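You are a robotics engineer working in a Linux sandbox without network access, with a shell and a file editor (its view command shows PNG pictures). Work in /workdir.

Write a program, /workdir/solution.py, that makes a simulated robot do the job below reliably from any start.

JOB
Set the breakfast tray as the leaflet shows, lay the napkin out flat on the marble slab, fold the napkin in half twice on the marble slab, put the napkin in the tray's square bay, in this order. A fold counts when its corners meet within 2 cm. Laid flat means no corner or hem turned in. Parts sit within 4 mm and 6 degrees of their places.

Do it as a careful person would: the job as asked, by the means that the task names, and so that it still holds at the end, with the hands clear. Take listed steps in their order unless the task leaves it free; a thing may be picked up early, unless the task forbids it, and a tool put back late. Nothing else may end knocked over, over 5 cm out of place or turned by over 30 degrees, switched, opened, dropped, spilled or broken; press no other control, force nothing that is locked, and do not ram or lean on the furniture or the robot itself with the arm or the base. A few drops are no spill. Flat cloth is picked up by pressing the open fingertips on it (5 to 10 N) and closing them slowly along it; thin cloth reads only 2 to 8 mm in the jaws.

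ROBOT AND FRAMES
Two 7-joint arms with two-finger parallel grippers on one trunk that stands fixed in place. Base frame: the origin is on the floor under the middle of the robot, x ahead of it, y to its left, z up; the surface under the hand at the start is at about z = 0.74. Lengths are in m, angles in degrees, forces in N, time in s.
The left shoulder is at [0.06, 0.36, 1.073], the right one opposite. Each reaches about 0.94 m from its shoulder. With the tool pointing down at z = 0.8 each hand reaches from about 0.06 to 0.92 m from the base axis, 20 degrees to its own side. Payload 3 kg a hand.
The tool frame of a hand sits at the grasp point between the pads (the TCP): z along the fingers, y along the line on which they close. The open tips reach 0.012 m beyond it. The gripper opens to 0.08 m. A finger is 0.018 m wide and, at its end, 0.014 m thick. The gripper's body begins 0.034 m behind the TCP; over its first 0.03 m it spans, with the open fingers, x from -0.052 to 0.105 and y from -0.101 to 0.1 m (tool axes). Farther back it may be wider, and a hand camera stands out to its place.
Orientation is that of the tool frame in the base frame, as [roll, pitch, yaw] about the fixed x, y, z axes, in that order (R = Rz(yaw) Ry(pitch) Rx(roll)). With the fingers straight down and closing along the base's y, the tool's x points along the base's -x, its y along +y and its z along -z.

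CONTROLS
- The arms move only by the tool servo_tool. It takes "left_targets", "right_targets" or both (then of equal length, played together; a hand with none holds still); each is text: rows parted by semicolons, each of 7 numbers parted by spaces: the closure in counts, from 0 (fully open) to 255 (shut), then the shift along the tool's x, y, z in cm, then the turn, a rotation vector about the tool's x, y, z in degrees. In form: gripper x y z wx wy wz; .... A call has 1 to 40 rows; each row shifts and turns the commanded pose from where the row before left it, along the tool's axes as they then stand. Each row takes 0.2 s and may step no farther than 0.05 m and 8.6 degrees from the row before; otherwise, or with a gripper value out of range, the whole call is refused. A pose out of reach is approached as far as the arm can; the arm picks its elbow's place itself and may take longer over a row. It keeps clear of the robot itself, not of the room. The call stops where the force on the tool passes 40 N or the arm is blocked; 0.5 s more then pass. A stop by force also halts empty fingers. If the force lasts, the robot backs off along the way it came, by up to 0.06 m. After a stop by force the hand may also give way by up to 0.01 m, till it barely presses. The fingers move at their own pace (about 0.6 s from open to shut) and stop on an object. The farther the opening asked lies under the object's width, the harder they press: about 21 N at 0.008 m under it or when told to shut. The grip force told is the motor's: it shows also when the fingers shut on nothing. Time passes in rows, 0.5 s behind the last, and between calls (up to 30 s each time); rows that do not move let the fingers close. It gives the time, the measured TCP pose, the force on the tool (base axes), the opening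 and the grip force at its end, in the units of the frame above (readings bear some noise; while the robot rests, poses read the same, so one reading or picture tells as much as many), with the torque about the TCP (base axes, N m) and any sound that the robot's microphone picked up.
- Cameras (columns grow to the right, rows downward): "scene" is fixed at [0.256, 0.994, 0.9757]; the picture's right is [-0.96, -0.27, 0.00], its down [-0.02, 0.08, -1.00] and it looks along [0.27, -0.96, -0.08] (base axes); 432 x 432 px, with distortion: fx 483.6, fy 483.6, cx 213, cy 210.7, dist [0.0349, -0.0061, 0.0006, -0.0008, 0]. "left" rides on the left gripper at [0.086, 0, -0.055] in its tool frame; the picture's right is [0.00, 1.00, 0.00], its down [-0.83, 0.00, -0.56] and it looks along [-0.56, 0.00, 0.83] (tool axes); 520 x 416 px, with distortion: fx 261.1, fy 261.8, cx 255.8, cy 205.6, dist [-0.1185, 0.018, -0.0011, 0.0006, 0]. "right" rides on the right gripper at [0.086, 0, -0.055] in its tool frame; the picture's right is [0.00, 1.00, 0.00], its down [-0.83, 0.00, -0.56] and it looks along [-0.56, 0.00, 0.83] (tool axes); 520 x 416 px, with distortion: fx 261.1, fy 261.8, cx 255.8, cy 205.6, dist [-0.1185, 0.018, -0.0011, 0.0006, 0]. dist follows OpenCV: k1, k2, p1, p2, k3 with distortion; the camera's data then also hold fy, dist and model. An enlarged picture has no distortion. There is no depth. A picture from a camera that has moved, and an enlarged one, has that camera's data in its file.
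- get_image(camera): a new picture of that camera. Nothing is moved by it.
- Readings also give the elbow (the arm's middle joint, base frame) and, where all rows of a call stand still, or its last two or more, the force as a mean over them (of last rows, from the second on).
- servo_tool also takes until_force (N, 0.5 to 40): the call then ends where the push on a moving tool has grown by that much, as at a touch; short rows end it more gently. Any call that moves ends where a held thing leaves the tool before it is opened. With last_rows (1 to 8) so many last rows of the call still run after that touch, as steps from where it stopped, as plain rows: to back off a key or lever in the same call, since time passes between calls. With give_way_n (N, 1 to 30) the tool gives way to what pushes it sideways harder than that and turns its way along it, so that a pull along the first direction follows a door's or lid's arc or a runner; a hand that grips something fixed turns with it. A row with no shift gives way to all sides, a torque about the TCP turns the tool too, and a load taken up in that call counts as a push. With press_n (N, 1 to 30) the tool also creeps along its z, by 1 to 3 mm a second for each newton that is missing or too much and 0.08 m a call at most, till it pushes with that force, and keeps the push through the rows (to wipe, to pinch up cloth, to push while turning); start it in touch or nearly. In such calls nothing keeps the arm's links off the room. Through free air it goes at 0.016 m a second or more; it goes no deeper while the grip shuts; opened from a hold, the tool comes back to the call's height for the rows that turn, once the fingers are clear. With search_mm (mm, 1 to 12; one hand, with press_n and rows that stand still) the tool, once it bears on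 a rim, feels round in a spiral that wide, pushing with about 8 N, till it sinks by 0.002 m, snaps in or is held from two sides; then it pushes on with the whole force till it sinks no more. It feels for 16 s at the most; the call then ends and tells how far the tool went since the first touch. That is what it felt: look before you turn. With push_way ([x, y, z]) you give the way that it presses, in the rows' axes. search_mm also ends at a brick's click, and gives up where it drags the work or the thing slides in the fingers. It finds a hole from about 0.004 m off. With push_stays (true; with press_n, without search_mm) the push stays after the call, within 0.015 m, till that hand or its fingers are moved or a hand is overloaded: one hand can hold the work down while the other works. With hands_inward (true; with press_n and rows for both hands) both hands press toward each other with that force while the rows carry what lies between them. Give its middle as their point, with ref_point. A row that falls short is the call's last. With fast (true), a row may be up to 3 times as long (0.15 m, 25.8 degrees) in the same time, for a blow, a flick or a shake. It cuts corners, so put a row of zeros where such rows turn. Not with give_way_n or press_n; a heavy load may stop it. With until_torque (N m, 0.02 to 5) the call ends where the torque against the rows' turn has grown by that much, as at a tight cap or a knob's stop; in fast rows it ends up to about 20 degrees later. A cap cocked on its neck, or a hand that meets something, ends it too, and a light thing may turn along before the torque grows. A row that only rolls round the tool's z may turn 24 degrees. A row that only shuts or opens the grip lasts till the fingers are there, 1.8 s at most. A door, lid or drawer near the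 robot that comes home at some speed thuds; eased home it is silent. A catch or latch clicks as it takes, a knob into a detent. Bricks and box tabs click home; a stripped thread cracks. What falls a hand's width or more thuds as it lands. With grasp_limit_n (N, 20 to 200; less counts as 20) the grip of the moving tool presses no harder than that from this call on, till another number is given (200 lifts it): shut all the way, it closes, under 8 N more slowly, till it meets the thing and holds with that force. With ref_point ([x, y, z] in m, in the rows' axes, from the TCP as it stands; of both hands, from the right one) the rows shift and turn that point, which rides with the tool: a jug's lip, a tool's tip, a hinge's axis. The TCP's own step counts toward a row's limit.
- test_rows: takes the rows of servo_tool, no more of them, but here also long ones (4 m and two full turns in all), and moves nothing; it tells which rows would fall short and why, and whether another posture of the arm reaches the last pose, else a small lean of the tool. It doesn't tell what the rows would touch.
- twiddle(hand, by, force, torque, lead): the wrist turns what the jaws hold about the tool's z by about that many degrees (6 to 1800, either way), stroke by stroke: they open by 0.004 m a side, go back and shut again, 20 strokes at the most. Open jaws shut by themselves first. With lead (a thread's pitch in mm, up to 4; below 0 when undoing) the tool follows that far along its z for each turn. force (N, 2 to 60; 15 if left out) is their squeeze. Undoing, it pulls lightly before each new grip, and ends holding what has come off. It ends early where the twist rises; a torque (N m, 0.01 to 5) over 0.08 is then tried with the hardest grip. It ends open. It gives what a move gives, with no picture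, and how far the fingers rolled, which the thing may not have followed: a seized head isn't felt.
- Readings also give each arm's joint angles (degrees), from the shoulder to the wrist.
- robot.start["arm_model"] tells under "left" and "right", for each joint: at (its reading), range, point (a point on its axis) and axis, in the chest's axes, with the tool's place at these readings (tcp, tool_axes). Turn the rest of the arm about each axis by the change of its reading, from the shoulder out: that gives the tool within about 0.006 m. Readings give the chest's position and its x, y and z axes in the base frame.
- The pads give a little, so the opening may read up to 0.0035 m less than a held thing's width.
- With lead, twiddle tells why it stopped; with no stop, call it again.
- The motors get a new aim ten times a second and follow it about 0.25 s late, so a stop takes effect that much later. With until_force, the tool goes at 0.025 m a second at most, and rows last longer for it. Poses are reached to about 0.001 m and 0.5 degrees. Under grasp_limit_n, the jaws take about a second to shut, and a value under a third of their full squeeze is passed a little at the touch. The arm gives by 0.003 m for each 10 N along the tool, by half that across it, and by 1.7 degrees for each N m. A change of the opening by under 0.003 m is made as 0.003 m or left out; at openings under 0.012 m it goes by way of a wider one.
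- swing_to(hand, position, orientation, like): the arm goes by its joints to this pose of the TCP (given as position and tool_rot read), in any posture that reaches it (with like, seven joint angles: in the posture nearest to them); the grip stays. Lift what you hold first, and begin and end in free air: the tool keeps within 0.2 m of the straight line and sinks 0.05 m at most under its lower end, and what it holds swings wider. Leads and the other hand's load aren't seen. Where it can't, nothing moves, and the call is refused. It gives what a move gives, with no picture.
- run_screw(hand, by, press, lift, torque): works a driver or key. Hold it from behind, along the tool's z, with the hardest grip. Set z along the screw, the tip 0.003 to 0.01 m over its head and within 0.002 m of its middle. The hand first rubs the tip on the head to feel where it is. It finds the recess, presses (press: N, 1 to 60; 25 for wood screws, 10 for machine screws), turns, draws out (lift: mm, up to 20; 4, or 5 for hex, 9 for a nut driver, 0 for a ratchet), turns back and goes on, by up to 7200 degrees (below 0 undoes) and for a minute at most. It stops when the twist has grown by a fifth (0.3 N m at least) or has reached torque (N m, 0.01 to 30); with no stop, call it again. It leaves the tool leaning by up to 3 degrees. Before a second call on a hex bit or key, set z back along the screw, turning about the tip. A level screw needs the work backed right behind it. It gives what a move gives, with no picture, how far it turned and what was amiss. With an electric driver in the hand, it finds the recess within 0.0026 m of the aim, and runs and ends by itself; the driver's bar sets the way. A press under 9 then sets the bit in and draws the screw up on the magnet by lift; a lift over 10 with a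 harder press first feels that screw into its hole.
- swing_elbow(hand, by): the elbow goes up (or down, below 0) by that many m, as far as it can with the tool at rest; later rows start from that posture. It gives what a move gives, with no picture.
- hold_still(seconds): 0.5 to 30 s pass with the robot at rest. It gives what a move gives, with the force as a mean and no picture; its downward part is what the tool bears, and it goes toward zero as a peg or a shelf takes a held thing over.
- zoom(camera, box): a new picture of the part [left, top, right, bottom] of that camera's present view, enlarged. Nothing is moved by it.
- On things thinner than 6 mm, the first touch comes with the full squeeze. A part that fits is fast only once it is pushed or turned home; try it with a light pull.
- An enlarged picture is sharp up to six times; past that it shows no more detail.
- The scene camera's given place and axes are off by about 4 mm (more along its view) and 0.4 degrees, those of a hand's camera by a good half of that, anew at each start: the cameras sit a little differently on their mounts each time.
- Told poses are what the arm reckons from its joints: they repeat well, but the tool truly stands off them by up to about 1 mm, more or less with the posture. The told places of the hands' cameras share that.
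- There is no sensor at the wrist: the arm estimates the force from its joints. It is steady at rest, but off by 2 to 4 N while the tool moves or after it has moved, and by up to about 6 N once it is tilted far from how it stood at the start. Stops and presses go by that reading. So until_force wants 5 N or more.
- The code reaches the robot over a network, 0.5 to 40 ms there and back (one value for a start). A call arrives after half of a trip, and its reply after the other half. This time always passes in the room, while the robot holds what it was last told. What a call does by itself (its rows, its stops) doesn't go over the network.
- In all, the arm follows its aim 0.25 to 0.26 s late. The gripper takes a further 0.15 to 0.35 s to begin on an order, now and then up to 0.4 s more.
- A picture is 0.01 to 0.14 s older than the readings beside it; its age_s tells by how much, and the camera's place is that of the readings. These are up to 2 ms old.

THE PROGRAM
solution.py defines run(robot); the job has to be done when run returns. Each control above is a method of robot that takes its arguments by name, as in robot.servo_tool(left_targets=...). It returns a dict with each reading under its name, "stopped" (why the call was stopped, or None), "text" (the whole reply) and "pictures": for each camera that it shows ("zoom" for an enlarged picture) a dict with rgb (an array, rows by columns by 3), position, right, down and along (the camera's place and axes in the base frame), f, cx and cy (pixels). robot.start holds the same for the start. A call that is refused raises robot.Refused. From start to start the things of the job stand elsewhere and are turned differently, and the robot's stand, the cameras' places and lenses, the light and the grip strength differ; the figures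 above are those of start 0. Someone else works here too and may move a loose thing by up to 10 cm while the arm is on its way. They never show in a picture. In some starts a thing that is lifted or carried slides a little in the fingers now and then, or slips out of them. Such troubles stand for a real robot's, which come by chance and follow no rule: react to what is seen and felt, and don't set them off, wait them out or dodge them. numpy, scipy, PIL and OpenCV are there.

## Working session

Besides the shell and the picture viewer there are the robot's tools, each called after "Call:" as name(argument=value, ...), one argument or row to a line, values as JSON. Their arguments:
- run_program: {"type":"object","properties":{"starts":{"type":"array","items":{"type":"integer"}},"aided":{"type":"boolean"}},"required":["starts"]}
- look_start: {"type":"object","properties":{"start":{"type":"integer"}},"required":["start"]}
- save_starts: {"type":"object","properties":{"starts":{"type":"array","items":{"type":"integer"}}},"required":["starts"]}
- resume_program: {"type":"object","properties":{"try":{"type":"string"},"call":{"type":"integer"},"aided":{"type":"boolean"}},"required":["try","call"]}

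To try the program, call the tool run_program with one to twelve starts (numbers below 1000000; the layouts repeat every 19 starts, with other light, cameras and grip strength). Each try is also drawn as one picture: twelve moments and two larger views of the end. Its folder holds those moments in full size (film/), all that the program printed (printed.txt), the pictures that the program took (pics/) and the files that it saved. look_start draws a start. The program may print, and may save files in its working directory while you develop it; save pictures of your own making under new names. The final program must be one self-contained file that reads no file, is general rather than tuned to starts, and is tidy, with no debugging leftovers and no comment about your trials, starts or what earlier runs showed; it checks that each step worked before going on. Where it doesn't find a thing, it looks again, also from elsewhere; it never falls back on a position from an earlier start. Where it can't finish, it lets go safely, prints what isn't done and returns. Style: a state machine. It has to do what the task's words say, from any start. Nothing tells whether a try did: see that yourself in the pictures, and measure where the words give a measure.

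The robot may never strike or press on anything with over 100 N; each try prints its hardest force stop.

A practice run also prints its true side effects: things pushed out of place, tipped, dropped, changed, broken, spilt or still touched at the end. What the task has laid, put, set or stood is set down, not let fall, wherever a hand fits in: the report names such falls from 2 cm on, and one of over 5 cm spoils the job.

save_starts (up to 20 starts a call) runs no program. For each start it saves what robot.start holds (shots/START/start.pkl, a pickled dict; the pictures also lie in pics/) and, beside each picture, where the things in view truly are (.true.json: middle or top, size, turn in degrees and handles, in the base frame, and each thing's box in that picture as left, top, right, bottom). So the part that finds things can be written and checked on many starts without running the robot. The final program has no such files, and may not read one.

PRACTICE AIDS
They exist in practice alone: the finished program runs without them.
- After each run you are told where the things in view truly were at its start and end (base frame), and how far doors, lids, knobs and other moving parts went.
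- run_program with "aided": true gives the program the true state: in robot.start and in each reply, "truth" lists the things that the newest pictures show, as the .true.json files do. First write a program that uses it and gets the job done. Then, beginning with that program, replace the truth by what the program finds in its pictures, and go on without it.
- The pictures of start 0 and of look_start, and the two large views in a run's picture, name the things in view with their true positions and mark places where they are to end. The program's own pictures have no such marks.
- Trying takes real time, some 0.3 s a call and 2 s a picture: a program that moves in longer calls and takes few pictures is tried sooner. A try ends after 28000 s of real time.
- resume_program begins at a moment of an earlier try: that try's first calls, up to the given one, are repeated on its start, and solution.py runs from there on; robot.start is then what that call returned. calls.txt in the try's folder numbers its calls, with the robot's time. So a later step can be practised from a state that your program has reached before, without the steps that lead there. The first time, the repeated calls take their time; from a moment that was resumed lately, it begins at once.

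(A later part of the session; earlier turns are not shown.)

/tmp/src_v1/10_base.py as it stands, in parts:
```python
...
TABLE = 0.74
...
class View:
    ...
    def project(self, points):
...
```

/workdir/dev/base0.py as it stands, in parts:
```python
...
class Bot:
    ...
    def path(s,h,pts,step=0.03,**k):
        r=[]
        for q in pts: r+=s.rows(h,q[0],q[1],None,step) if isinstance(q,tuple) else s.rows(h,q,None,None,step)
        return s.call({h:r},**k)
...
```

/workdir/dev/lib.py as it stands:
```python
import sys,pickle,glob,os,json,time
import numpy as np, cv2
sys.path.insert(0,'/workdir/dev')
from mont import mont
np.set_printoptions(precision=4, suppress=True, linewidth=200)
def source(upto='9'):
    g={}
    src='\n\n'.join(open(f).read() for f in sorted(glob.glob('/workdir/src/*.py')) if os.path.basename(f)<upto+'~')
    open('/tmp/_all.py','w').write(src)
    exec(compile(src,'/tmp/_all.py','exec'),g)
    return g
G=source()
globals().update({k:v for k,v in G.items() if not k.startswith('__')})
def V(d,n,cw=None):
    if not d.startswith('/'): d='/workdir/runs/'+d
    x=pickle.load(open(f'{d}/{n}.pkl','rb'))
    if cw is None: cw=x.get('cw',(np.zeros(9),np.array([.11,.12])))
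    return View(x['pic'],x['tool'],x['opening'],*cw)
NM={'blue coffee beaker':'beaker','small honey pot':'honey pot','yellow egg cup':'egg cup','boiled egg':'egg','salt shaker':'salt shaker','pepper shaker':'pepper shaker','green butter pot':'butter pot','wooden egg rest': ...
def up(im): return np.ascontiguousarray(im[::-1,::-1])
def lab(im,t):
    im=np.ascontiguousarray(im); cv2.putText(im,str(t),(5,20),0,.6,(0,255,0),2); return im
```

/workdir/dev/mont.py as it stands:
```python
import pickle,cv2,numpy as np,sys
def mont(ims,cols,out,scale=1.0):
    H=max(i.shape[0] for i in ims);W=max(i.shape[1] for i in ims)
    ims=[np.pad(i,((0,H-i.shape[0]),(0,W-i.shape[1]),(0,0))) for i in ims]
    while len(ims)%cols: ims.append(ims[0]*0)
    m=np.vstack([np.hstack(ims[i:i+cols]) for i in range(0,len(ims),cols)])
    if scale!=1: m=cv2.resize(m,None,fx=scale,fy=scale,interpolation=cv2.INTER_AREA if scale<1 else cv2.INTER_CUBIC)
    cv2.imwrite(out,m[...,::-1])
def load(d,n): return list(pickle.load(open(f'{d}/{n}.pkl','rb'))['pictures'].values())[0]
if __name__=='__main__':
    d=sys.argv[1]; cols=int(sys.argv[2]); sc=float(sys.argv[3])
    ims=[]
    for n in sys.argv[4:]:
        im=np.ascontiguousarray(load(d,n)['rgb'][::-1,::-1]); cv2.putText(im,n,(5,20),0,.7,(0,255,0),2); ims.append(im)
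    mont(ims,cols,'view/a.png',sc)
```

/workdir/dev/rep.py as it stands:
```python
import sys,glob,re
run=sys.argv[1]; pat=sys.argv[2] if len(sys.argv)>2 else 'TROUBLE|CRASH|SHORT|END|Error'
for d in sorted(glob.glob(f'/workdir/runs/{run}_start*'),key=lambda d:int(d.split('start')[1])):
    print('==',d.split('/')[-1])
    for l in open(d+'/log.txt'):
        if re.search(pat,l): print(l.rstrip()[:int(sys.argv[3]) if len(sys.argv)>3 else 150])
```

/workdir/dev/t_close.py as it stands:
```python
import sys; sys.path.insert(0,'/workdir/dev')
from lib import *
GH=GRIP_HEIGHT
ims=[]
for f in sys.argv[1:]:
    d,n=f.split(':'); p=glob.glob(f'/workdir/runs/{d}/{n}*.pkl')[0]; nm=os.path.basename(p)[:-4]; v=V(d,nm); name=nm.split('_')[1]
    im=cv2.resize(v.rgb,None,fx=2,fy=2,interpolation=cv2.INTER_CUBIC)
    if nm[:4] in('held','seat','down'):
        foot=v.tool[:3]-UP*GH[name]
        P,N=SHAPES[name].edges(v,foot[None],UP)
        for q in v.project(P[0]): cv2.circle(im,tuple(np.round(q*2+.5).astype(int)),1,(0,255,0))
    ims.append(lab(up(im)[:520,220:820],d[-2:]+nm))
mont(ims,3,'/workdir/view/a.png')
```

Call:
run_program(
  starts=[0,4,5,6,12,13],
)

```text
start 0: the program ran to its end; ended at 397 s after 306 calls; force stops 14, the hardest at 96 N; side effects: none; picture: runs/015_start0/film.png
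truly, at the start (base frame, m): blue coffee beaker middle [0.46, 0.215, 0.773], turned 96.0 degrees; small honey pot middle [0.704, 0.304, 0.766], turned 170.0 degrees; yellow egg cup middle [0.799, 0.211, 0.763], turned -121.0 degrees; boiled egg middle [0.585, 0.213, 0.767], turned -59.0 degrees; salt shaker middle [0.571, 0.343, 0.769], turned -16.0 degrees; pepper shaker middle [0.379, 0.354, 0.769], turned -150.0 degrees; green butter pot middle [0.323, 0.207, 0.754], turned -157.0 degrees; napkin middle [0.409, -0.063, 0.755], its own corners [[0.443, -0.031, 0.741], [0.498, -0.092, 0.759], [0.437, -0.183, 0.741], [0.303, 0.031, 0.743]], 33% lying open; marble slab top [0.495, -0.06, 0.74], turned 90.0 degrees; tray's square bay top [0.421, -0.406, 0.747], turned -90.0 degrees; wooden egg rest middle [0.46, 0.32, 0.749], turned -90.0 degrees; red feeder roof middle [0.525, 0.5, 0.78], turned 0.0 degrees; breakfast leaflet middle [0.738, -0.061, 0.873], turned -94.0 degrees; fat ball middle [0.355, 0.45, 0.781], turned -90.0 degrees; breakfast tray middle [0.488, -0.406, 0.756], turned -90.0 degrees; fat ball middle [0.355, 0.53, 0.781], turned -90.0 degrees
truly, at the end (base frame, m): blue coffee beaker middle [0.46, 0.215, 0.773], turned 96.0 degrees; small honey pot middle [0.704, 0.304, 0.766], turned 170.0 degrees; yellow egg cup middle [0.799, 0.211, 0.763], turned -121.0 degrees; boiled egg middle [0.585, 0.213, 0.767], turned -59.0 degrees; salt shaker middle [0.571, 0.343, 0.769], turned -16.0 degrees; pepper shaker middle [0.379, 0.354, 0.769], turned -150.0 degrees; green butter pot middle [0.323, 0.207, 0.754], turned -157.0 degrees; napkin middle [0.409, -0.063, 0.755], its own corners [[0.443, -0.031, 0.741], [0.498, -0.092, 0.759], [0.437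, -0.183, 0.741], [0.303, 0.031, 0.743]], 33% lying open; tray's square bay top [0.421, -0.406, 0.747], turned -90.0 degrees; wooden egg rest middle [0.46, 0.32, 0.749], turned -90.0 degrees; level float middle [0.44, -0.605, 0.785], turned -90.0 degrees; slotted plant pot middle [0.355, -0.61, 0.771], turned -90.0 degrees; cork stopper middle [0.515, -0.603, 0.765], turned -90.0 degrees; slotted plant pot middle [0.355, -0.693, 0.771], turned -90.0 degrees; clear sight tube middle [0.585, -0.605, 0.774], turned -90.0 degrees; fat ball middle [0.355, 0.45, 0.781], turned -90.0 degrees

start 4: the program ran to its end; ended at 867 s after 688 calls; force stops 0; side effects: none; picture: runs/015_start4/film.png
truly, at the start (base frame, m): blue coffee beaker middle [0.742, 0.414, 0.773], turned -73.0 degrees; small honey pot middle [0.644, 0.435, 0.766], turned 94.0 degrees; yellow egg cup middle [0.421, 0.345, 0.763], turned 30.0 degrees; boiled egg middle [0.739, 0.501, 0.767], turned 53.0 degrees; salt shaker middle [0.387, 0.495, 0.769], turned -3.0 degrees; pepper shaker middle [0.602, 0.37, 0.769], turned 33.0 degrees; green butter pot middle [0.365, 0.44, 0.754], turned 70.0 degrees; napkin middle [0.522, 0.062, 0.757], its own corners [[0.542, 0.096, 0.741], [0.621, 0.05, 0.767], [0.554, -0.043, 0.741], [0.385, 0.116, 0.741]], 37% lying open; tray's square bay top [0.471, -0.256, 0.747], turned -90.0 degrees; wooden egg rest middle [0.51, 0.47, 0.749], turned -90.0 degrees; fat ball middle [0.405, 0.6, 0.781], turned -90.0 degrees; breakfast tray middle [0.538, -0.256, 0.756], turned -90.0 degrees
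truly, at the end (base frame, m): blue coffee beaker middle [0.676, -0.328, 0.78], turned 137.0 degrees; small honey pot middle [0.675, -0.184, 0.773], turned 28.0 degrees; yellow egg cup middle [0.662, -0.255, 0.77], turned 0.0 degrees; boiled egg middle [0.662, -0.255, 0.802], turned -142.0 degrees; salt shaker middle [0.606, -0.186, 0.776], turned -69.0 degrees; pepper shaker middle [0.602, 0.37, 0.769], turned 33.0 degrees; green butter pot middle [0.599, -0.255, 0.761], turned 6.0 degrees; napkin middle [0.522, 0.062, 0.757], its own corners [[0.542, 0.096, 0.741], [0.621, 0.05, 0.767], [0.554, -0.043, 0.741], [0.385, 0.116, 0.741]], 37% lying open; tray's square bay top [0.471, -0.256, 0.747], turned -90.0 degrees; fat ball middle [0.405, 0.6, 0.781], turned -90.0 degrees; slotted plant pot middle [0.405, -0.543, 0.771], turned -90.0 degrees; slotted plant pot middle [0.405, -0.626, 0.771], turned -90.0 degrees; slotted plant pot middle [0.405, -0.46, 0.771], turned -90.0 degrees; fat ball middle [0.405, 0.68, 0.781], turned -90.0 degrees; parsley seedling middle [0.405, -0.703, 0.787], turned -90.0 degrees; level float middle [0.49, -0.455, 0.785], turned -90.0 degrees

start 5: the program ran to its end; ended at 345 s after 249 calls; force stops 0; side effects: none; picture: runs/015_start5/film.png
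truly, at the start (base frame, m): blue coffee beaker middle [0.81, 0.248, 0.773], turned 38.0 degrees; small honey pot middle [0.751, 0.333, 0.766], turned -120.0 degrees; yellow egg cup middle [0.634, 0.227, 0.763], turned -93.0 degrees; boiled egg middle [0.71, 0.234, 0.767], turned -140.0 degrees; salt shaker middle [0.544, 0.224, 0.769], turned 178.0 degrees; pepper shaker middle [0.489, 0.233, 0.769], turned -145.0 degrees; napkin middle [0.638, -0.044, 0.756], its own corners [[0.654, -0.016, 0.741], [0.733, -0.039, 0.743], [0.705, -0.144, 0.742], [0.497, 0.008, 0.741]], 34% lying open; marble slab top [0.645, -0.06, 0.74], turned 90.0 degrees; tray's square bay top [0.571, -0.406, 0.747], turned -90.0 degrees; short roof peg middle [0.5, 0.697, 0.767], turned -90.0 degrees; short roof peg middle [0.545, 0.697, 0.767], turned -90.0 degrees; fat ball middle [0.505, 0.61, 0.781], turned -90.0 degrees; fat ball middle [0.505, 0.53, 0.781], turned -90.0 degrees; joinery board middle [0.63, 0.775, 0.759], turned -90.0 degrees; feeder floor middle [0.685, 0.775, 0.776], turned -90.0 degrees; fat ball middle [0.505, 0.45, 0.781], turned -90.0 degrees
truly, at the end (base frame, m): blue coffee beaker middle [0.777, -0.478, 0.78], turned -111.0 degrees; small honey pot middle [0.775, -0.333, 0.773], turned 135.0 degrees; yellow egg cup middle [0.761, -0.405, 0.77], turned -123.0 degrees; boiled egg middle [0.761, -0.405, 0.802], turned 161.0 degrees; salt shaker middle [0.705, -0.335, 0.776], turned 148.0 degrees; pepper shaker middle [0.705, -0.476, 0.776], turned 155.0 degrees; green butter pot middle [0.701, -0.405, 0.761], turned 7.0 degrees; napkin middle [0.638, -0.044, 0.756], its own corners [[0.654, -0.016, 0.741], [0.733, -0.039, 0.743], [0.705, -0.144, 0.742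], [0.497, 0.008, 0.741]], 34% lying open; marble slab top [0.645, -0.06, 0.74], turned 90.0 degrees; tray's square bay top [0.571, -0.406, 0.747], turned -90.0 degrees; slotted plant pot middle [0.505, -0.61, 0.771], turned -90.0 degrees; slotted plant pot middle [0.505, -0.693, 0.771], turned -90.0 degrees; level float middle [0.59, -0.605, 0.785], turned -90.0 degrees; slotted plant pot middle [0.505, -0.776, 0.771], turned -90.0 degrees; cork stopper middle [0.665, -0.603, 0.765], turned -90.0 degrees; red feeder roof middle [0.675, 0.5, 0.78], turned 0.0 degrees

start 6: the program ran to its end; ended at 466 s after 336 calls; force stops 0; side effects: none; picture: runs/015_start6/film.png
truly, at the start (base frame, m): blue coffee beaker middle [0.737, 0.303, 0.773], turned 149.0 degrees; small honey pot middle [0.827, 0.339, 0.766], turned 22.0 degrees; yellow egg cup middle [0.624, 0.276, 0.763], turned 163.0 degrees; boiled egg middle [0.533, 0.246, 0.767], turned 13.0 degrees; salt shaker middle [0.69, 0.406, 0.769], turned -18.0 degrees; pepper shaker middle [0.488, 0.316, 0.769], turned 83.0 degrees; green butter pot middle [0.478, 0.37, 0.754], turned 176.0 degrees; napkin middle [0.621, -0.012, 0.755], its own corners [[0.653, 0.0, 0.741], [0.675, -0.08, 0.741], [0.563, -0.175, 0.741], [0.544, 0.111, 0.741]], 40% lying open; marble slab top [0.645, -0.01, 0.74], turned 90.0 degrees; tray's square bay top [0.571, -0.356, 0.747], turned -90.0 degrees; fat ball middle [0.505, 0.66, 0.781], turned -90.0 degrees; fat ball middle [0.505, 0.58, 0.781], turned -90.0 degrees; breakfast tray middle [0.638, -0.356, 0.756], turned -90.0 degrees; short roof peg middle [0.5, 0.747, 0.767], turned -90.0 degrees; short roof peg middle [0.545, 0.747, 0.767],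 turned -90.0 degrees; fat ball middle [0.505, 0.5, 0.781], turned -90.0 degrees
truly, at the end (base frame, m): blue coffee beaker middle [0.777, -0.428, 0.78], turned 28.0 degrees; small honey pot middle [0.776, -0.284, 0.773], turned 38.0 degrees; yellow egg cup middle [0.761, -0.355, 0.77], turned 102.0 degrees; boiled egg middle [0.761, -0.355, 0.802], turned -32.0 degrees; salt shaker middle [0.706, -0.286, 0.776], turned -47.0 degrees; pepper shaker middle [0.705, -0.425, 0.776], turned 7.0 degrees; green butter pot middle [0.7, -0.356, 0.761], turned 117.0 degrees; napkin middle [0.621, -0.012, 0.755], its own corners [[0.653, 0.0, 0.741], [0.675, -0.08, 0.741], [0.563, -0.175, 0.741], [0.544, 0.111, 0.741]], 40% lying open; marble slab top [0.645, -0.01, 0.74], turned 90.0 degrees; tray's square bay top [0.571, -0.356, 0.747], turned -90.0 degrees; slotted plant pot middle [0.505, -0.56, 0.771], turned -90.0 degrees; slotted plant pot middle [0.505, -0.643, 0.771], turned -90.0 degrees; level float middle [0.59, -0.555, 0.785], turned -90.0 degrees; slotted plant pot middle [0.505, -0.726, 0.771], turned -90.0 degrees; parsley seedling middle [0.505, -0.803, 0.787], turned -90.0 degrees; cork stopper middle [0.665, -0.553, 0.765], turned -90.0 degrees

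start 12: the program ran to its end; ended at 726 s after 575 calls; force stops 0; side effects: none; picture: runs/015_start12/film.png
truly, at the start (base frame, m): blue coffee beaker middle [0.719, 0.211, 0.773], turned -146.0 degrees; small honey pot middle [0.83, 0.221, 0.766], turned 34.0 degrees; yellow egg cup middle [0.75, 0.333, 0.763], turned -42.0 degrees; boiled egg middle [0.627, 0.196, 0.767], turned -132.0 degrees; salt shaker middle [0.554, 0.193, 0.769], turned -176.0 degrees; pepper shaker middle [0.527, 0.251, 0.769], turned -90.0 degrees; green butter pot middle [0.442, 0.302, 0.754], turned 92.0 degrees; napkin middle [0.588, -0.06, 0.755], its own corners [[0.611, -0.02, 0.741], [0.678, -0.07, 0.741], [0.615, -0.14, 0.741], [0.462, 0.007, 0.741]], 36% lying open; marble slab top [0.645, -0.06, 0.74], turned 90.0 degrees; tray's square bay top [0.571, -0.406, 0.747], turned -90.0 degrees; short roof peg middle [0.5, 0.697, 0.767], turned -90.0 degrees; short roof peg middle [0.545, 0.697, 0.767], turned -90.0 degrees; fat ball middle [0.505, 0.61, 0.781], turned -90.0 degrees; fat ball middle [0.505, 0.53, 0.781], turned -90.0 degrees; joinery board middle [0.63, 0.775, 0.759], turned -90.0 degrees; feeder floor middle [0.685, 0.775, 0.776], turned -90.0 degrees
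truly, at the end (base frame, m): blue coffee beaker middle [0.775, -0.477, 0.78], turned 64.0 degrees; small honey pot middle [0.777, -0.333, 0.773], turned 34.0 degrees; yellow egg cup middle [0.761, -0.406, 0.77], turned 153.0 degrees; boiled egg middle [0.761, -0.406, 0.802], turned -133.0 degrees; salt shaker middle [0.705, -0.336, 0.776], turned 94.0 degrees; pepper shaker middle [0.527, 0.251, 0.769], turned -90.0 degrees; green butter pot middle [0.7, -0.404, 0.761], turned 44.0 degrees; napkin middle [0.588, -0.06, 0.755], its own corners [[0.611, -0.02, 0.741], [0.678, -0.07, 0.741], [0.615, -0.14, 0.741], [0.462, 0.007, 0.741]], 36% lying open; marble slab top [0.645, -0.06, 0.74], turned 90.0 degrees; tray's square bay top [0.571, -0.406, 0.747], turned -90.0 degrees; fat ball middle [0.505, 0.53, 0.781], turned -90.0 degrees; fat ball middle [0.505, 0.61, 0.781], turned -90.0 degrees; slotted plant pot middle [0.505, -0.61, 0.771], turned -90.0 degrees; slotted plant pot middle [0.505, -0.693, 0.771], turned -90.0 degrees; level float middle [0.59, -0.605, 0.785], turned -90.0 degrees; short roof peg middle [0.545, 0.697, 0.767], turned -90.0 degrees

start 13: the program ran to its end; ended at 768 s after 623 calls; force stops 0; side effects: none; picture: runs/015_start13/film.png
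truly, at the start (base frame, m): blue coffee beaker middle [0.455, 0.23, 0.773], turned 37.0 degrees; small honey pot middle [0.634, 0.225, 0.766], turned 140.0 degrees; yellow egg cup middle [0.715, 0.355, 0.763], turned -48.0 degrees; boiled egg middle [0.717, 0.281, 0.767], turned -85.0 degrees; salt shaker middle [0.364, 0.322, 0.769], turned -137.0 degrees; pepper shaker middle [0.538, 0.195, 0.769], turned -79.0 degrees; green butter pot middle [0.547, 0.247, 0.754], turned -87.0 degrees; napkin middle [0.476, -0.088, 0.756], its own corners [[0.509, -0.056, 0.741], [0.575, -0.097, 0.741], [0.463, -0.225, 0.741], [0.383, 0.0, 0.741]], 35% lying open; marble slab top [0.545, -0.06, 0.74], turned 90.0 degrees; tray's square bay top [0.471, -0.406, 0.747], turned -90.0 degrees; breakfast tray middle [0.538, -0.406, 0.756], turned -90.0 degrees; wooden egg rest middle [0.51, 0.32, 0.749], turned -90.0 degrees; breakfast leaflet middle [0.811, -0.051, 0.873], turned -90.0 degrees; fat ball middle [0.405, 0.45, 0.781], turned -90.0 degrees; clear sight tube middle [0.635, -0.605, 0.774], turned -90.0 degrees; cork stopper middle [0.565, -0.603, 0.765], turned -90.0 degrees
truly, at the end (base frame, m): blue coffee beaker middle [0.675, -0.478, 0.78], turned -113.0 degrees; small honey pot middle [0.47, -0.407, 0.773], turned 50.0 degrees; yellow egg cup middle [0.661, -0.405, 0.77], turned 147.0 degrees; boiled egg middle [0.661, -0.405, 0.802], turned -145.0 degrees; salt shaker middle [0.606, -0.336, 0.776], turned 133.0 degrees; pepper shaker middle [0.606, -0.476, 0.776], turned -124.0 degrees; green butter pot middle [0.6, -0.405, 0.761], turned 4.0 degrees; napkin middle [0.476, -0.088, 0.756], its own corners [[0.509, -0.056, 0.741], [0.575, -0.097, 0.741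], [0.463, -0.225, 0.741], [0.383, 0.0, 0.741]], 35% lying open; marble slab top [0.545, -0.06, 0.74], turned 90.0 degrees; tray's square bay top [0.471, -0.406, 0.747], turned -90.0 degrees; slotted plant pot middle [0.405, -0.61, 0.771], turned -90.0 degrees; level float middle [0.49, -0.605, 0.785], turned -90.0 degrees; slotted plant pot middle [0.405, -0.693, 0.771], turned -90.0 degrees; cork stopper middle [0.565, -0.603, 0.765], turned -90.0 degrees; clear sight tube middle [0.635, -0.605, 0.774], turned -90.0 degrees; slotted plant pot middle [0.405, -0.776, 0.771], turned -90.0 degrees
```

```bash
cd /workdir; python3 dev/rep.py 015 'TROUBLE|CRASH|SHORT|END|SWING' 200 | uniq -c | head -70; grep -v survey runs/015_start0/log.txt | sed -n 4,16p | cut -c1-220
```

```text
      1 == 015_start0
      1 TROUBLE the left hand was stopped on its way (stopped in row 27 (left hand): the force on the tool passed its limit at 96 N (the readings are from after the stop); the commanded pose is now the measur
      1 TROUBLE the left hand was stopped on its way (stopped in row 27 (left hand): the force on the tool passed its limit at 54 N (the readings are from after the stop); the commanded pose is now the measur
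      1 TROUBLE the left hand was stopped on its way (stopped in row 25 (left hand): the force on the tool passed its limit at 40 N (the readings are from after the stop); the commanded pose is now the measur
      1 TROUBLE the left hand was stopped on its way (stopped in row 27 (left hand): the force on the tool passed its limit at 43 N (the readings are from after the stop); the commanded pose is now the measur
      1 TROUBLE the left hand was stopped on its way (stopped in row 27 (left hand): the force on the tool passed its limit at 40 N (the readings are from after the stop); the commanded pose is now the measur
      1 TROUBLE the left hand was stopped on its way (stopped in row 27 (left hand): the force on the tool passed its limit at 47 N (the readings are from after the stop); the commanded pose is now the measur
      1 TROUBLE the left hand was stopped on its way (stopped in row 25 (left hand): the force on the tool passed its limit at 40 N (the readings are from after the stop); the commanded pose is now the measur
      1 TROUBLE the left hand was stopped on its way (stopped in row 27 (left hand): the force on the tool passed its limit at 46 N (the readings are from after the stop); the commanded pose is now the measur
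      1 TROUBLE the left hand was stopped on its way (stopped in row 27 (left hand): the force on the tool passed its limit at 44 N (the readings are from after the stop); the commanded pose is now the measur
      1 TROUBLE the left hand was stopped on its way (stopped in row 27 (left hand): the force on the tool passed its limit at 40 N (the readings are from after the stop); the commanded pose is now the measur
      1 TROUBLE the left hand was stopped on its way (stopped in row 27 (left hand): the force on the tool passed its limit at 51 N (the readings are from after the stop); the commanded pose is now the measur
      1 TROUBLE the left hand was stopped on its way (stopped in row 27 (left hand): the force on the tool passed its limit at 50 N (the readings are from after the stop); the commanded pose is now the measur
      2 TROUBLE the left hand was stopped on its way (stopped in row 27 (left hand): the force on the tool passed its limit at 40 N (the readings are from after the stop); the commanded pose is now the measur
      1 END 397.2 []
      1 == 015_start4
      1 TROUBLE the salt shaker is not seated
      2 TROUBLE the salt shaker is nowhere to be seen
      1   SWING left [ 0.42    0.5599  1.0699  0.1002 -0.1003  0.1998] [-5.3, -25.3, -22.2, 142.9, -10.6, 61.4, -20.2]
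      3 TROUBLE the salt shaker is nowhere to be seen
      1   SWING left [0.4202 0.56   1.0697 0.1998 0.1996 0.1007] [-5.4, -25.4, -22.0, 143.1, -10.9, 61.1, -20.0]
      3 TROUBLE the salt shaker is nowhere to be seen
      1   SWING left [ 0.4202  0.5605  1.0703  0.     -0.      0.2   ] [-5.1, -25.3, -22.3, 142.8, -10.7, 61.5, -20.2]
      1 END 867.1 ['egg cup', 'egg', 'honey pot', 'beaker', 'butter pot']
      1 == 015_start5
      1 END 344.6 ['egg cup', 'egg', 'honey pot', 'beaker', 'butter pot', 'salt shaker', 'pepper shaker']
      1 == 015_start6
      1 END 466.3 ['egg cup', 'egg', 'honey pot', 'beaker', 'butter pot', 'salt shaker', 'pepper shaker']
      1 == 015_start12
      1   SWING left [ 0.4203  0.5601  1.0694 -0.1    -0.      0.    ] [-29.8, -23.4, 0.7, 143.2, 0.3, 60.3, -29.4]
      1 TROUBLE the salt shaker is not seated
      8 TROUBLE the salt shaker is nowhere to be seen
      1 END 726.0 ['egg cup', 'egg', 'honey pot', 'beaker', 'butter pot']
      1 == 015_start13
      1 TROUBLE the tray is not where it was
      1   SWING left [ 0.4201  0.5598  1.0699 -0.1998  0.1996 -0.1007] [7.2, -28.5, -33.5, 142.9, -17.5, 62.4, -14.9]
      4 TROUBLE the tray is not where it was
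      1   SWING left [ 0.42    0.5597  1.0704  0.1001  0.1002 -0.0998] [7.2, -28.5, -33.5, 142.8, -17.3, 62.5, -14.8]
      1 TROUBLE the tray is not where it was
      1 END 768.1 ['egg cup', 'egg', 'beaker', 'butter pot', 'salt shaker', 'pepper shaker']
calib left 4 [ 0.0005 -0.0009 -0.0018 -0.0007  0.0024  0.0033 -0.0004 -0.0005 -0.0001] [0.1079 0.0887]
egg cup 54.2
  plan left egg cup -1.94 [  0.8016   0.209    0.78   -75.     -11.5911  -3.1058] [  0.5647   0.0409   0.78   -60.     -10.3923  -6.    ]
TROUBLE the left hand was stopped on its way (stopped in row 27 (left hand): the force on the tool passed its limit at 96 N (the readings are from after the stop); the commanded pose is now the measured one)
  joints left [-10.8, -22.9, -17.0, 140.7, -7.5, 62.7, -23.5]
  tray [ 0.4876 -0.4049  0.1046] 0.78
  joints right [-13.2, -24.4, -14.8, 143.2, -7.4, 60.6, -23.0]
egg cup 78.5
  plan left egg cup -1.94 [  0.8016   0.2089   0.78   -75.     -11.5911  -3.1058] [  0.5647   0.0409   0.78   -60.     -10.3923  -6.    ]
TROUBLE the left hand was stopped on its way (stopped in row 27 (left hand): the force on the tool passed its limit at 54 N (the readings are from after the stop); the commanded pose is now the measured one)
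  joints left [-14.4, -24.0, -13.7, 142.4, -6.6, 61.3, -23.9]
  tray [ 0.4877 -0.4053  0.1046] 0.78
  joints right [-13.2, -24.3, -14.6, 143.1, -7.4, 60.8, -23.0]
```

```bash
cd /workdir && ls runs/015_start0/pics | head -40 | tr '\n' ' '; sed -n 25,42p runs/015_start0/calls.txt | tr '\n' ';'; ls runs/015_start0/film; python3 - <<'EOF'
import sys; sys.path.insert(0,'/workdir/dev')
from lib import *
ims=[]
for d,n,S in (('010_start0','p1',.495),('010_start0','leaf',.495),('010_start5','p1',.645),('010_start4','p1',.545)):
    v=V(d,n); im=v.rgb.copy(); im=cv2.resize(im,None,fx=1.5,fy=1.5)
    for dx,c in ((.38,(0,255,0)),(.40,(255,255,0)),(.42,(255,0,0))):
        for y in np.arange(-.6,.8,.01):
            q=v.project(np.array([S+dx,y,TABLE]))*1.5; cv2.circle(im,tuple(np.round(q).astype(int)),1,c,-1)
    ims.append(lab(up(im),d+n))
mont(ims,2,'/workdir/view/a.png')
EOF
```

```text
000_left.json 000_left.png 000_right.json 000_right.png 000_scene.json 000_scene.png 004_right.json 004_right.png 006_right.json 006_right.png 009_right.json 009_right.png 013_right.json 013_right.png 016_right.json 016_right.png 020_right.json 020_right.png 026_left.json 026_left.png 029_left.json 029_left.png 033_left.json 033_left.png 036_left.json 036_left.png 040_left.json 040_left.png 044_left.json 044_left.png 047_left.json 047_left.png 057_right.json 057_right.png 063_left.json 063_left.png 066_left.json 066_left.png 070_left.json 070_left.png 25 36.2 s get_image;26 36.3 s test_rows;27 40.2 s servo_tool;28 40.2 s get_image;29 40.3 s test_rows;30 45.0 s servo_tool;31 45.0 s get_image;32 45.7 s test_rows;33 48.6 s servo_tool;34 48.6 s get_image;35 48.7 s test_rows;36 51.0 s servo_tool;37 51.0 s get_image;38 51.0 s test_rows;39 54.2 s servo_tool;40 54.2 s get_image;41 55.8 s test_rows;42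 55.9 s test_rows;00_0s.png
01_23s.png
02_51s.png
03_73s.png
04_97s.png
05_117s.png
06_152s.png
07_183s.png
08_232s.png
09_275s.png
10_349s.png
11_397s.png
```

View /workdir/view/a.png

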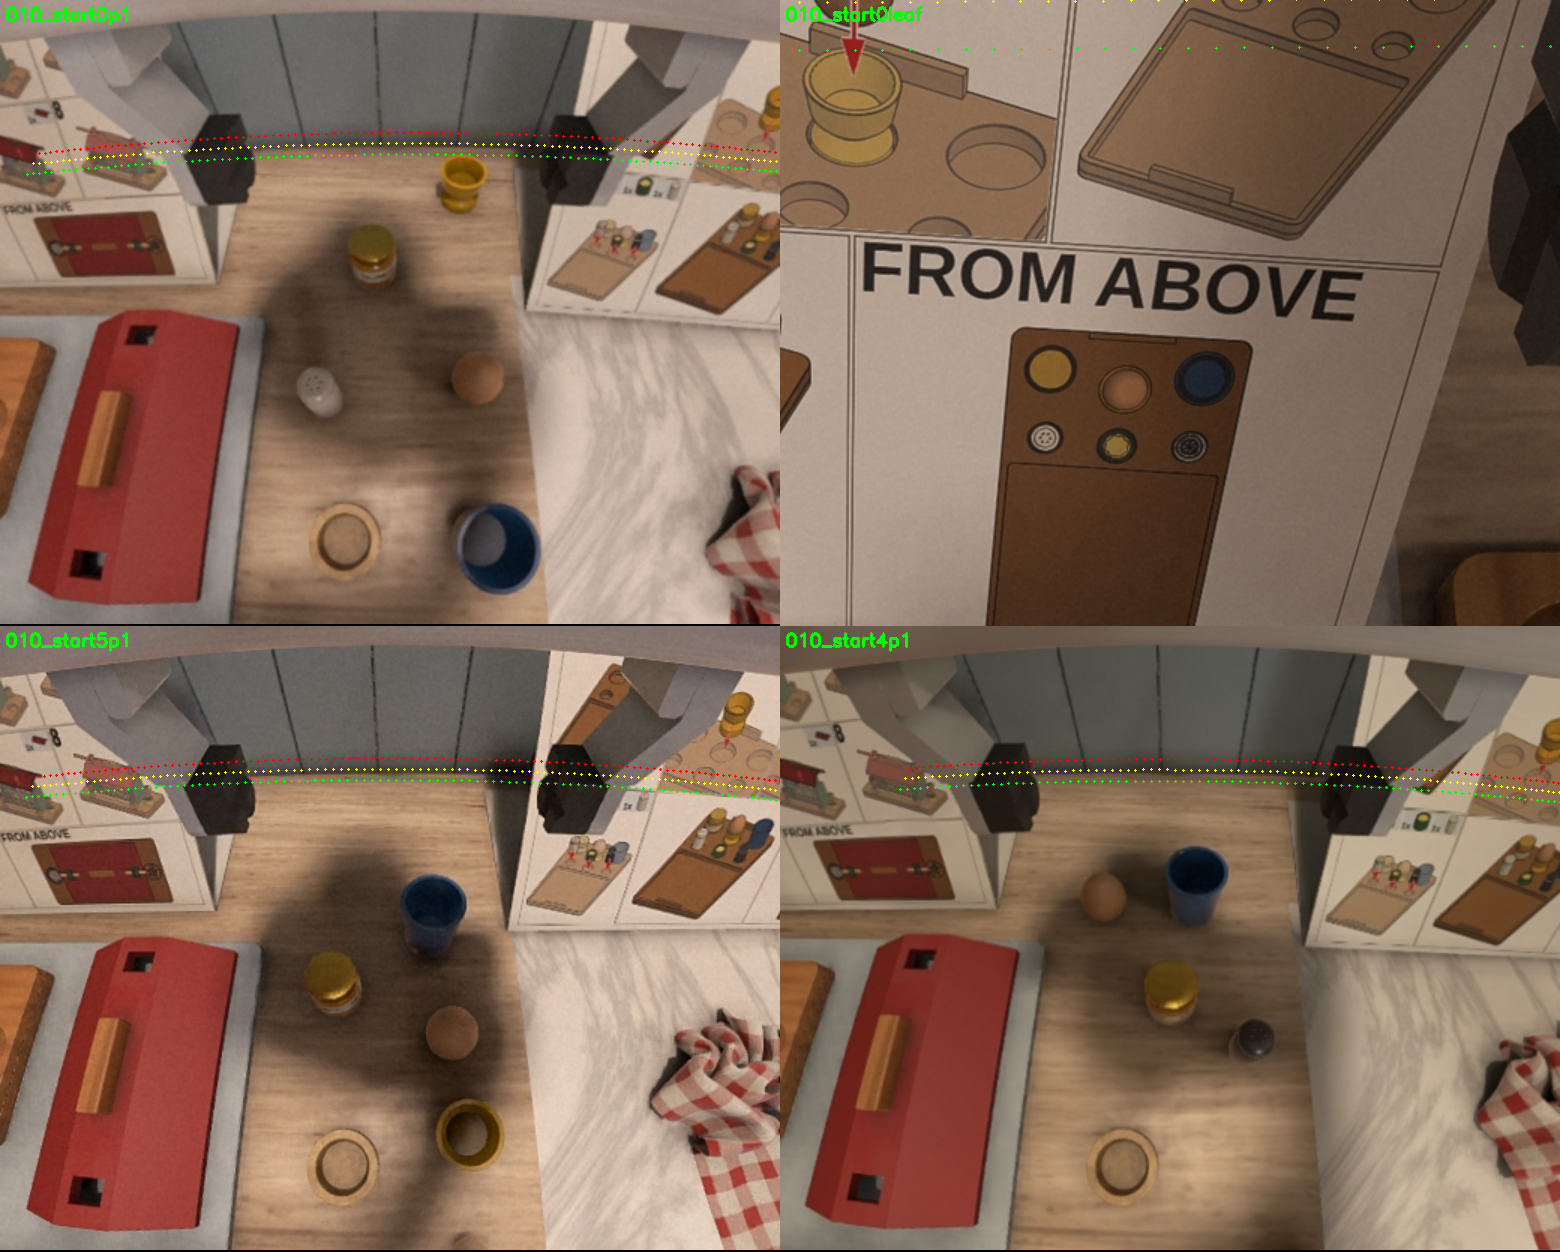

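```bash
cd /workdir && for s in 4 12; do grep -B5 -A12 -m1 "is not seated" runs/015_start$s/log.txt | cut -c1-140; done; grep -v "survey\|joints" runs/015_start13/log.txt | grep -B8 -A22 -m1 "tray is not" | cut -c1-140; grep -h "confirm" runs/015_start[56]/log.txt | awk '$NF<0.75'; python3 dev/t_close.py 015_start4:done*salt 015_start12:done*salt 015_start13:seat*honey
```

```text
  grip 0.0289 22.8
  in hand salt shaker [ 0.3   0.3  -0.45] 0.68 0.68
  tray [ 0.5382 -0.2573  0.0835] 0.79
  lower [ 0.3453  0.2851 -0.1002 -0.3997 -0.1138  0.3425] [-0.4 -0.1  3.1] None
  confirm salt shaker [8.4 3.6 0. ] 0.98
TROUBLE the salt shaker is not seated
  tray [ 0.537  -0.2574  0.2475] 0.67
  tray [ 0.5372 -0.2579  0.2475] 0.73
  confirm egg cup [2.  1.6 0. ] 0.59
  confirm egg [0.8  1.75 0.  ] 0.82
  confirm honey pot [2.95 3.45 0.  ] 0.75
  confirm beaker [ 3.25 -0.7   0.  ] 0.74
  confirm butter pot [-1.6  1.2  0. ] 0.84
  joints right [-107.0, -63.2, 61.6, 138.7, 51.7, 86.4, -71.1]
  survey pepper shaker [0.6023 0.3691 0.74  ] 0.47
  survey egg rest [0.5105 0.4689 0.74  ] 0.41
  survey salt shaker [0.8938 0.0997 0.74  ] 0.08
  survey pepper shaker [0.6029 0.3692 0.74  ] 0.53
  grip 0.029 42.3
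  in hand salt shaker [ 4.5  6.6 -0.9] 0.73 0.7
  tray [ 0.6392 -0.4062 -0.1599] 0.87
  lower [-0.17    0.2547  0.2002  0.1     0.0966 -0.0257] [ 1.1 -0.8  0. ] stopped in row 8 (right hand): the force on the tool changed by a
  confirm salt shaker [9.2 6.  0. ] 0.9
TROUBLE the salt shaker is not seated
  tray [ 0.6388 -0.4055  0.2772] 0.67
  tray [ 0.6386 -0.4064  0.1871] 0.76
  confirm egg cup [ 2.05 -0.15  0.  ] 0.63
  confirm egg [ 0.4  -0.15  0.  ] 0.8
  confirm honey pot [3.25 2.95 0.  ] 0.8
  confirm beaker [ 2.15 -1.1   0.  ] 0.67
  confirm butter pot [-0.4   1.35  0.  ] 0.86
  joints right [-55.3, -26.2, 24.5, 143.2, 12.0, 61.4, -38.5]
  survey egg rest [0.6109 0.3202 0.74  ] 0.41
  survey pepper shaker [0.5281 0.2513 0.74  ] 0.37
  survey salt shaker [ 0.6448 -0.1013  0.74  ] 0.15
  survey egg rest [0.611  0.3203 0.74  ] 0.45
  confirm pepper shaker [ 2.55 -0.4   0.  ] 0.79
honey pot 410.9
  plan right honey pot -3.18 [  0.6776  -0.3376   0.786  120.      -0.       0.    ] [ 0.6765 -0.3335  0.786  75.     -0.      0.    ]
  hover honey pot [ 0.6752 -0.3327  0.747 ] [-2.4   4.95  0.  ] 0.83
  down honey pot [-1.45  1.35  0.  ] 0.81
  grip 0.0429 31.8
  in hand honey pot [ 0.3  0.3 -1.8] 0.62 0.61
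  tray [ 0.5366 -0.4059  0.2597] 0.17
TROUBLE the tray is not where it was
  in hand honey pot [-0.6  0.   0.9] 0.69 0.69
  lower [-0.1342 -0.0523  0.1071 -0.4    -0.1008  0.3871] [ 0.  -1.4  0.2] stopped in row 7 (right hand): the force on the tool changed by a
  tray [ 0.5379 -0.4052  0.3198] 0.72
  tray [ 0.5379 -0.4057  0.2446] 0.81
  confirm egg cup [1.75 0.95 0.  ] 0.59
  confirm egg [-0.1  1.2  0. ] 0.78
  confirm beaker [ 1.5  -2.15  0.  ] 0.7
  confirm butter pot [-0.8   0.55  0.  ] 0.86
  confirm salt shaker [1.2 0.4 0. ] 0.84
  confirm pepper shaker [ 2.25 -0.65  0.  ] 0.79
honey pot 471.2
  SWING left [ 0.4201  0.5598  1.0699 -0.1998  0.1996 -0.1007] [7.2, -28.5, -33.5, 142.9, -17.5, 62.4, -14.9]
  plan right honey pot -1.58 [ 0.4708 -0.4112  0.786  15.     -0.      0.    ] [ 0.6764 -0.3331  0.786  75.     -0.      0.    ]
  hover honey pot [ 0.4702 -0.4062  0.747 ] [-0.65  5.05  0.  ] 0.81
  down honey pot [-0.3   0.05  0.  ] 0.84
  grip 0.0429 32.7
  in hand honey pot [ 0.9   0.3  -0.45] 0.69 0.68
  tray [ 0.5372 -0.4052  0.4075] 0.28
TROUBLE the tray is not where it was
  in hand honey pot [ 0.   0.  -0.9] 0.67 0.68
  lower [ 0.2582 -0.0701 -0.1997  0.4     0.0266 -0.0964] [ 0.5 -0.5  1.2] stopped in row 7 (right hand): the force on the tool changed by a
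  tray [ 0.5377 -0.4051  0.3191] 0.72
  confirm egg cup [1.35 1.2  0.  ] 0.63
  confirm beaker [ 3.2 -1.4  0. ] 0.71
  confirm egg cup [1.75 0.15 0.  ] 0.6
  confirm beaker [ 1.45 -1.6   0.  ] 0.68
```

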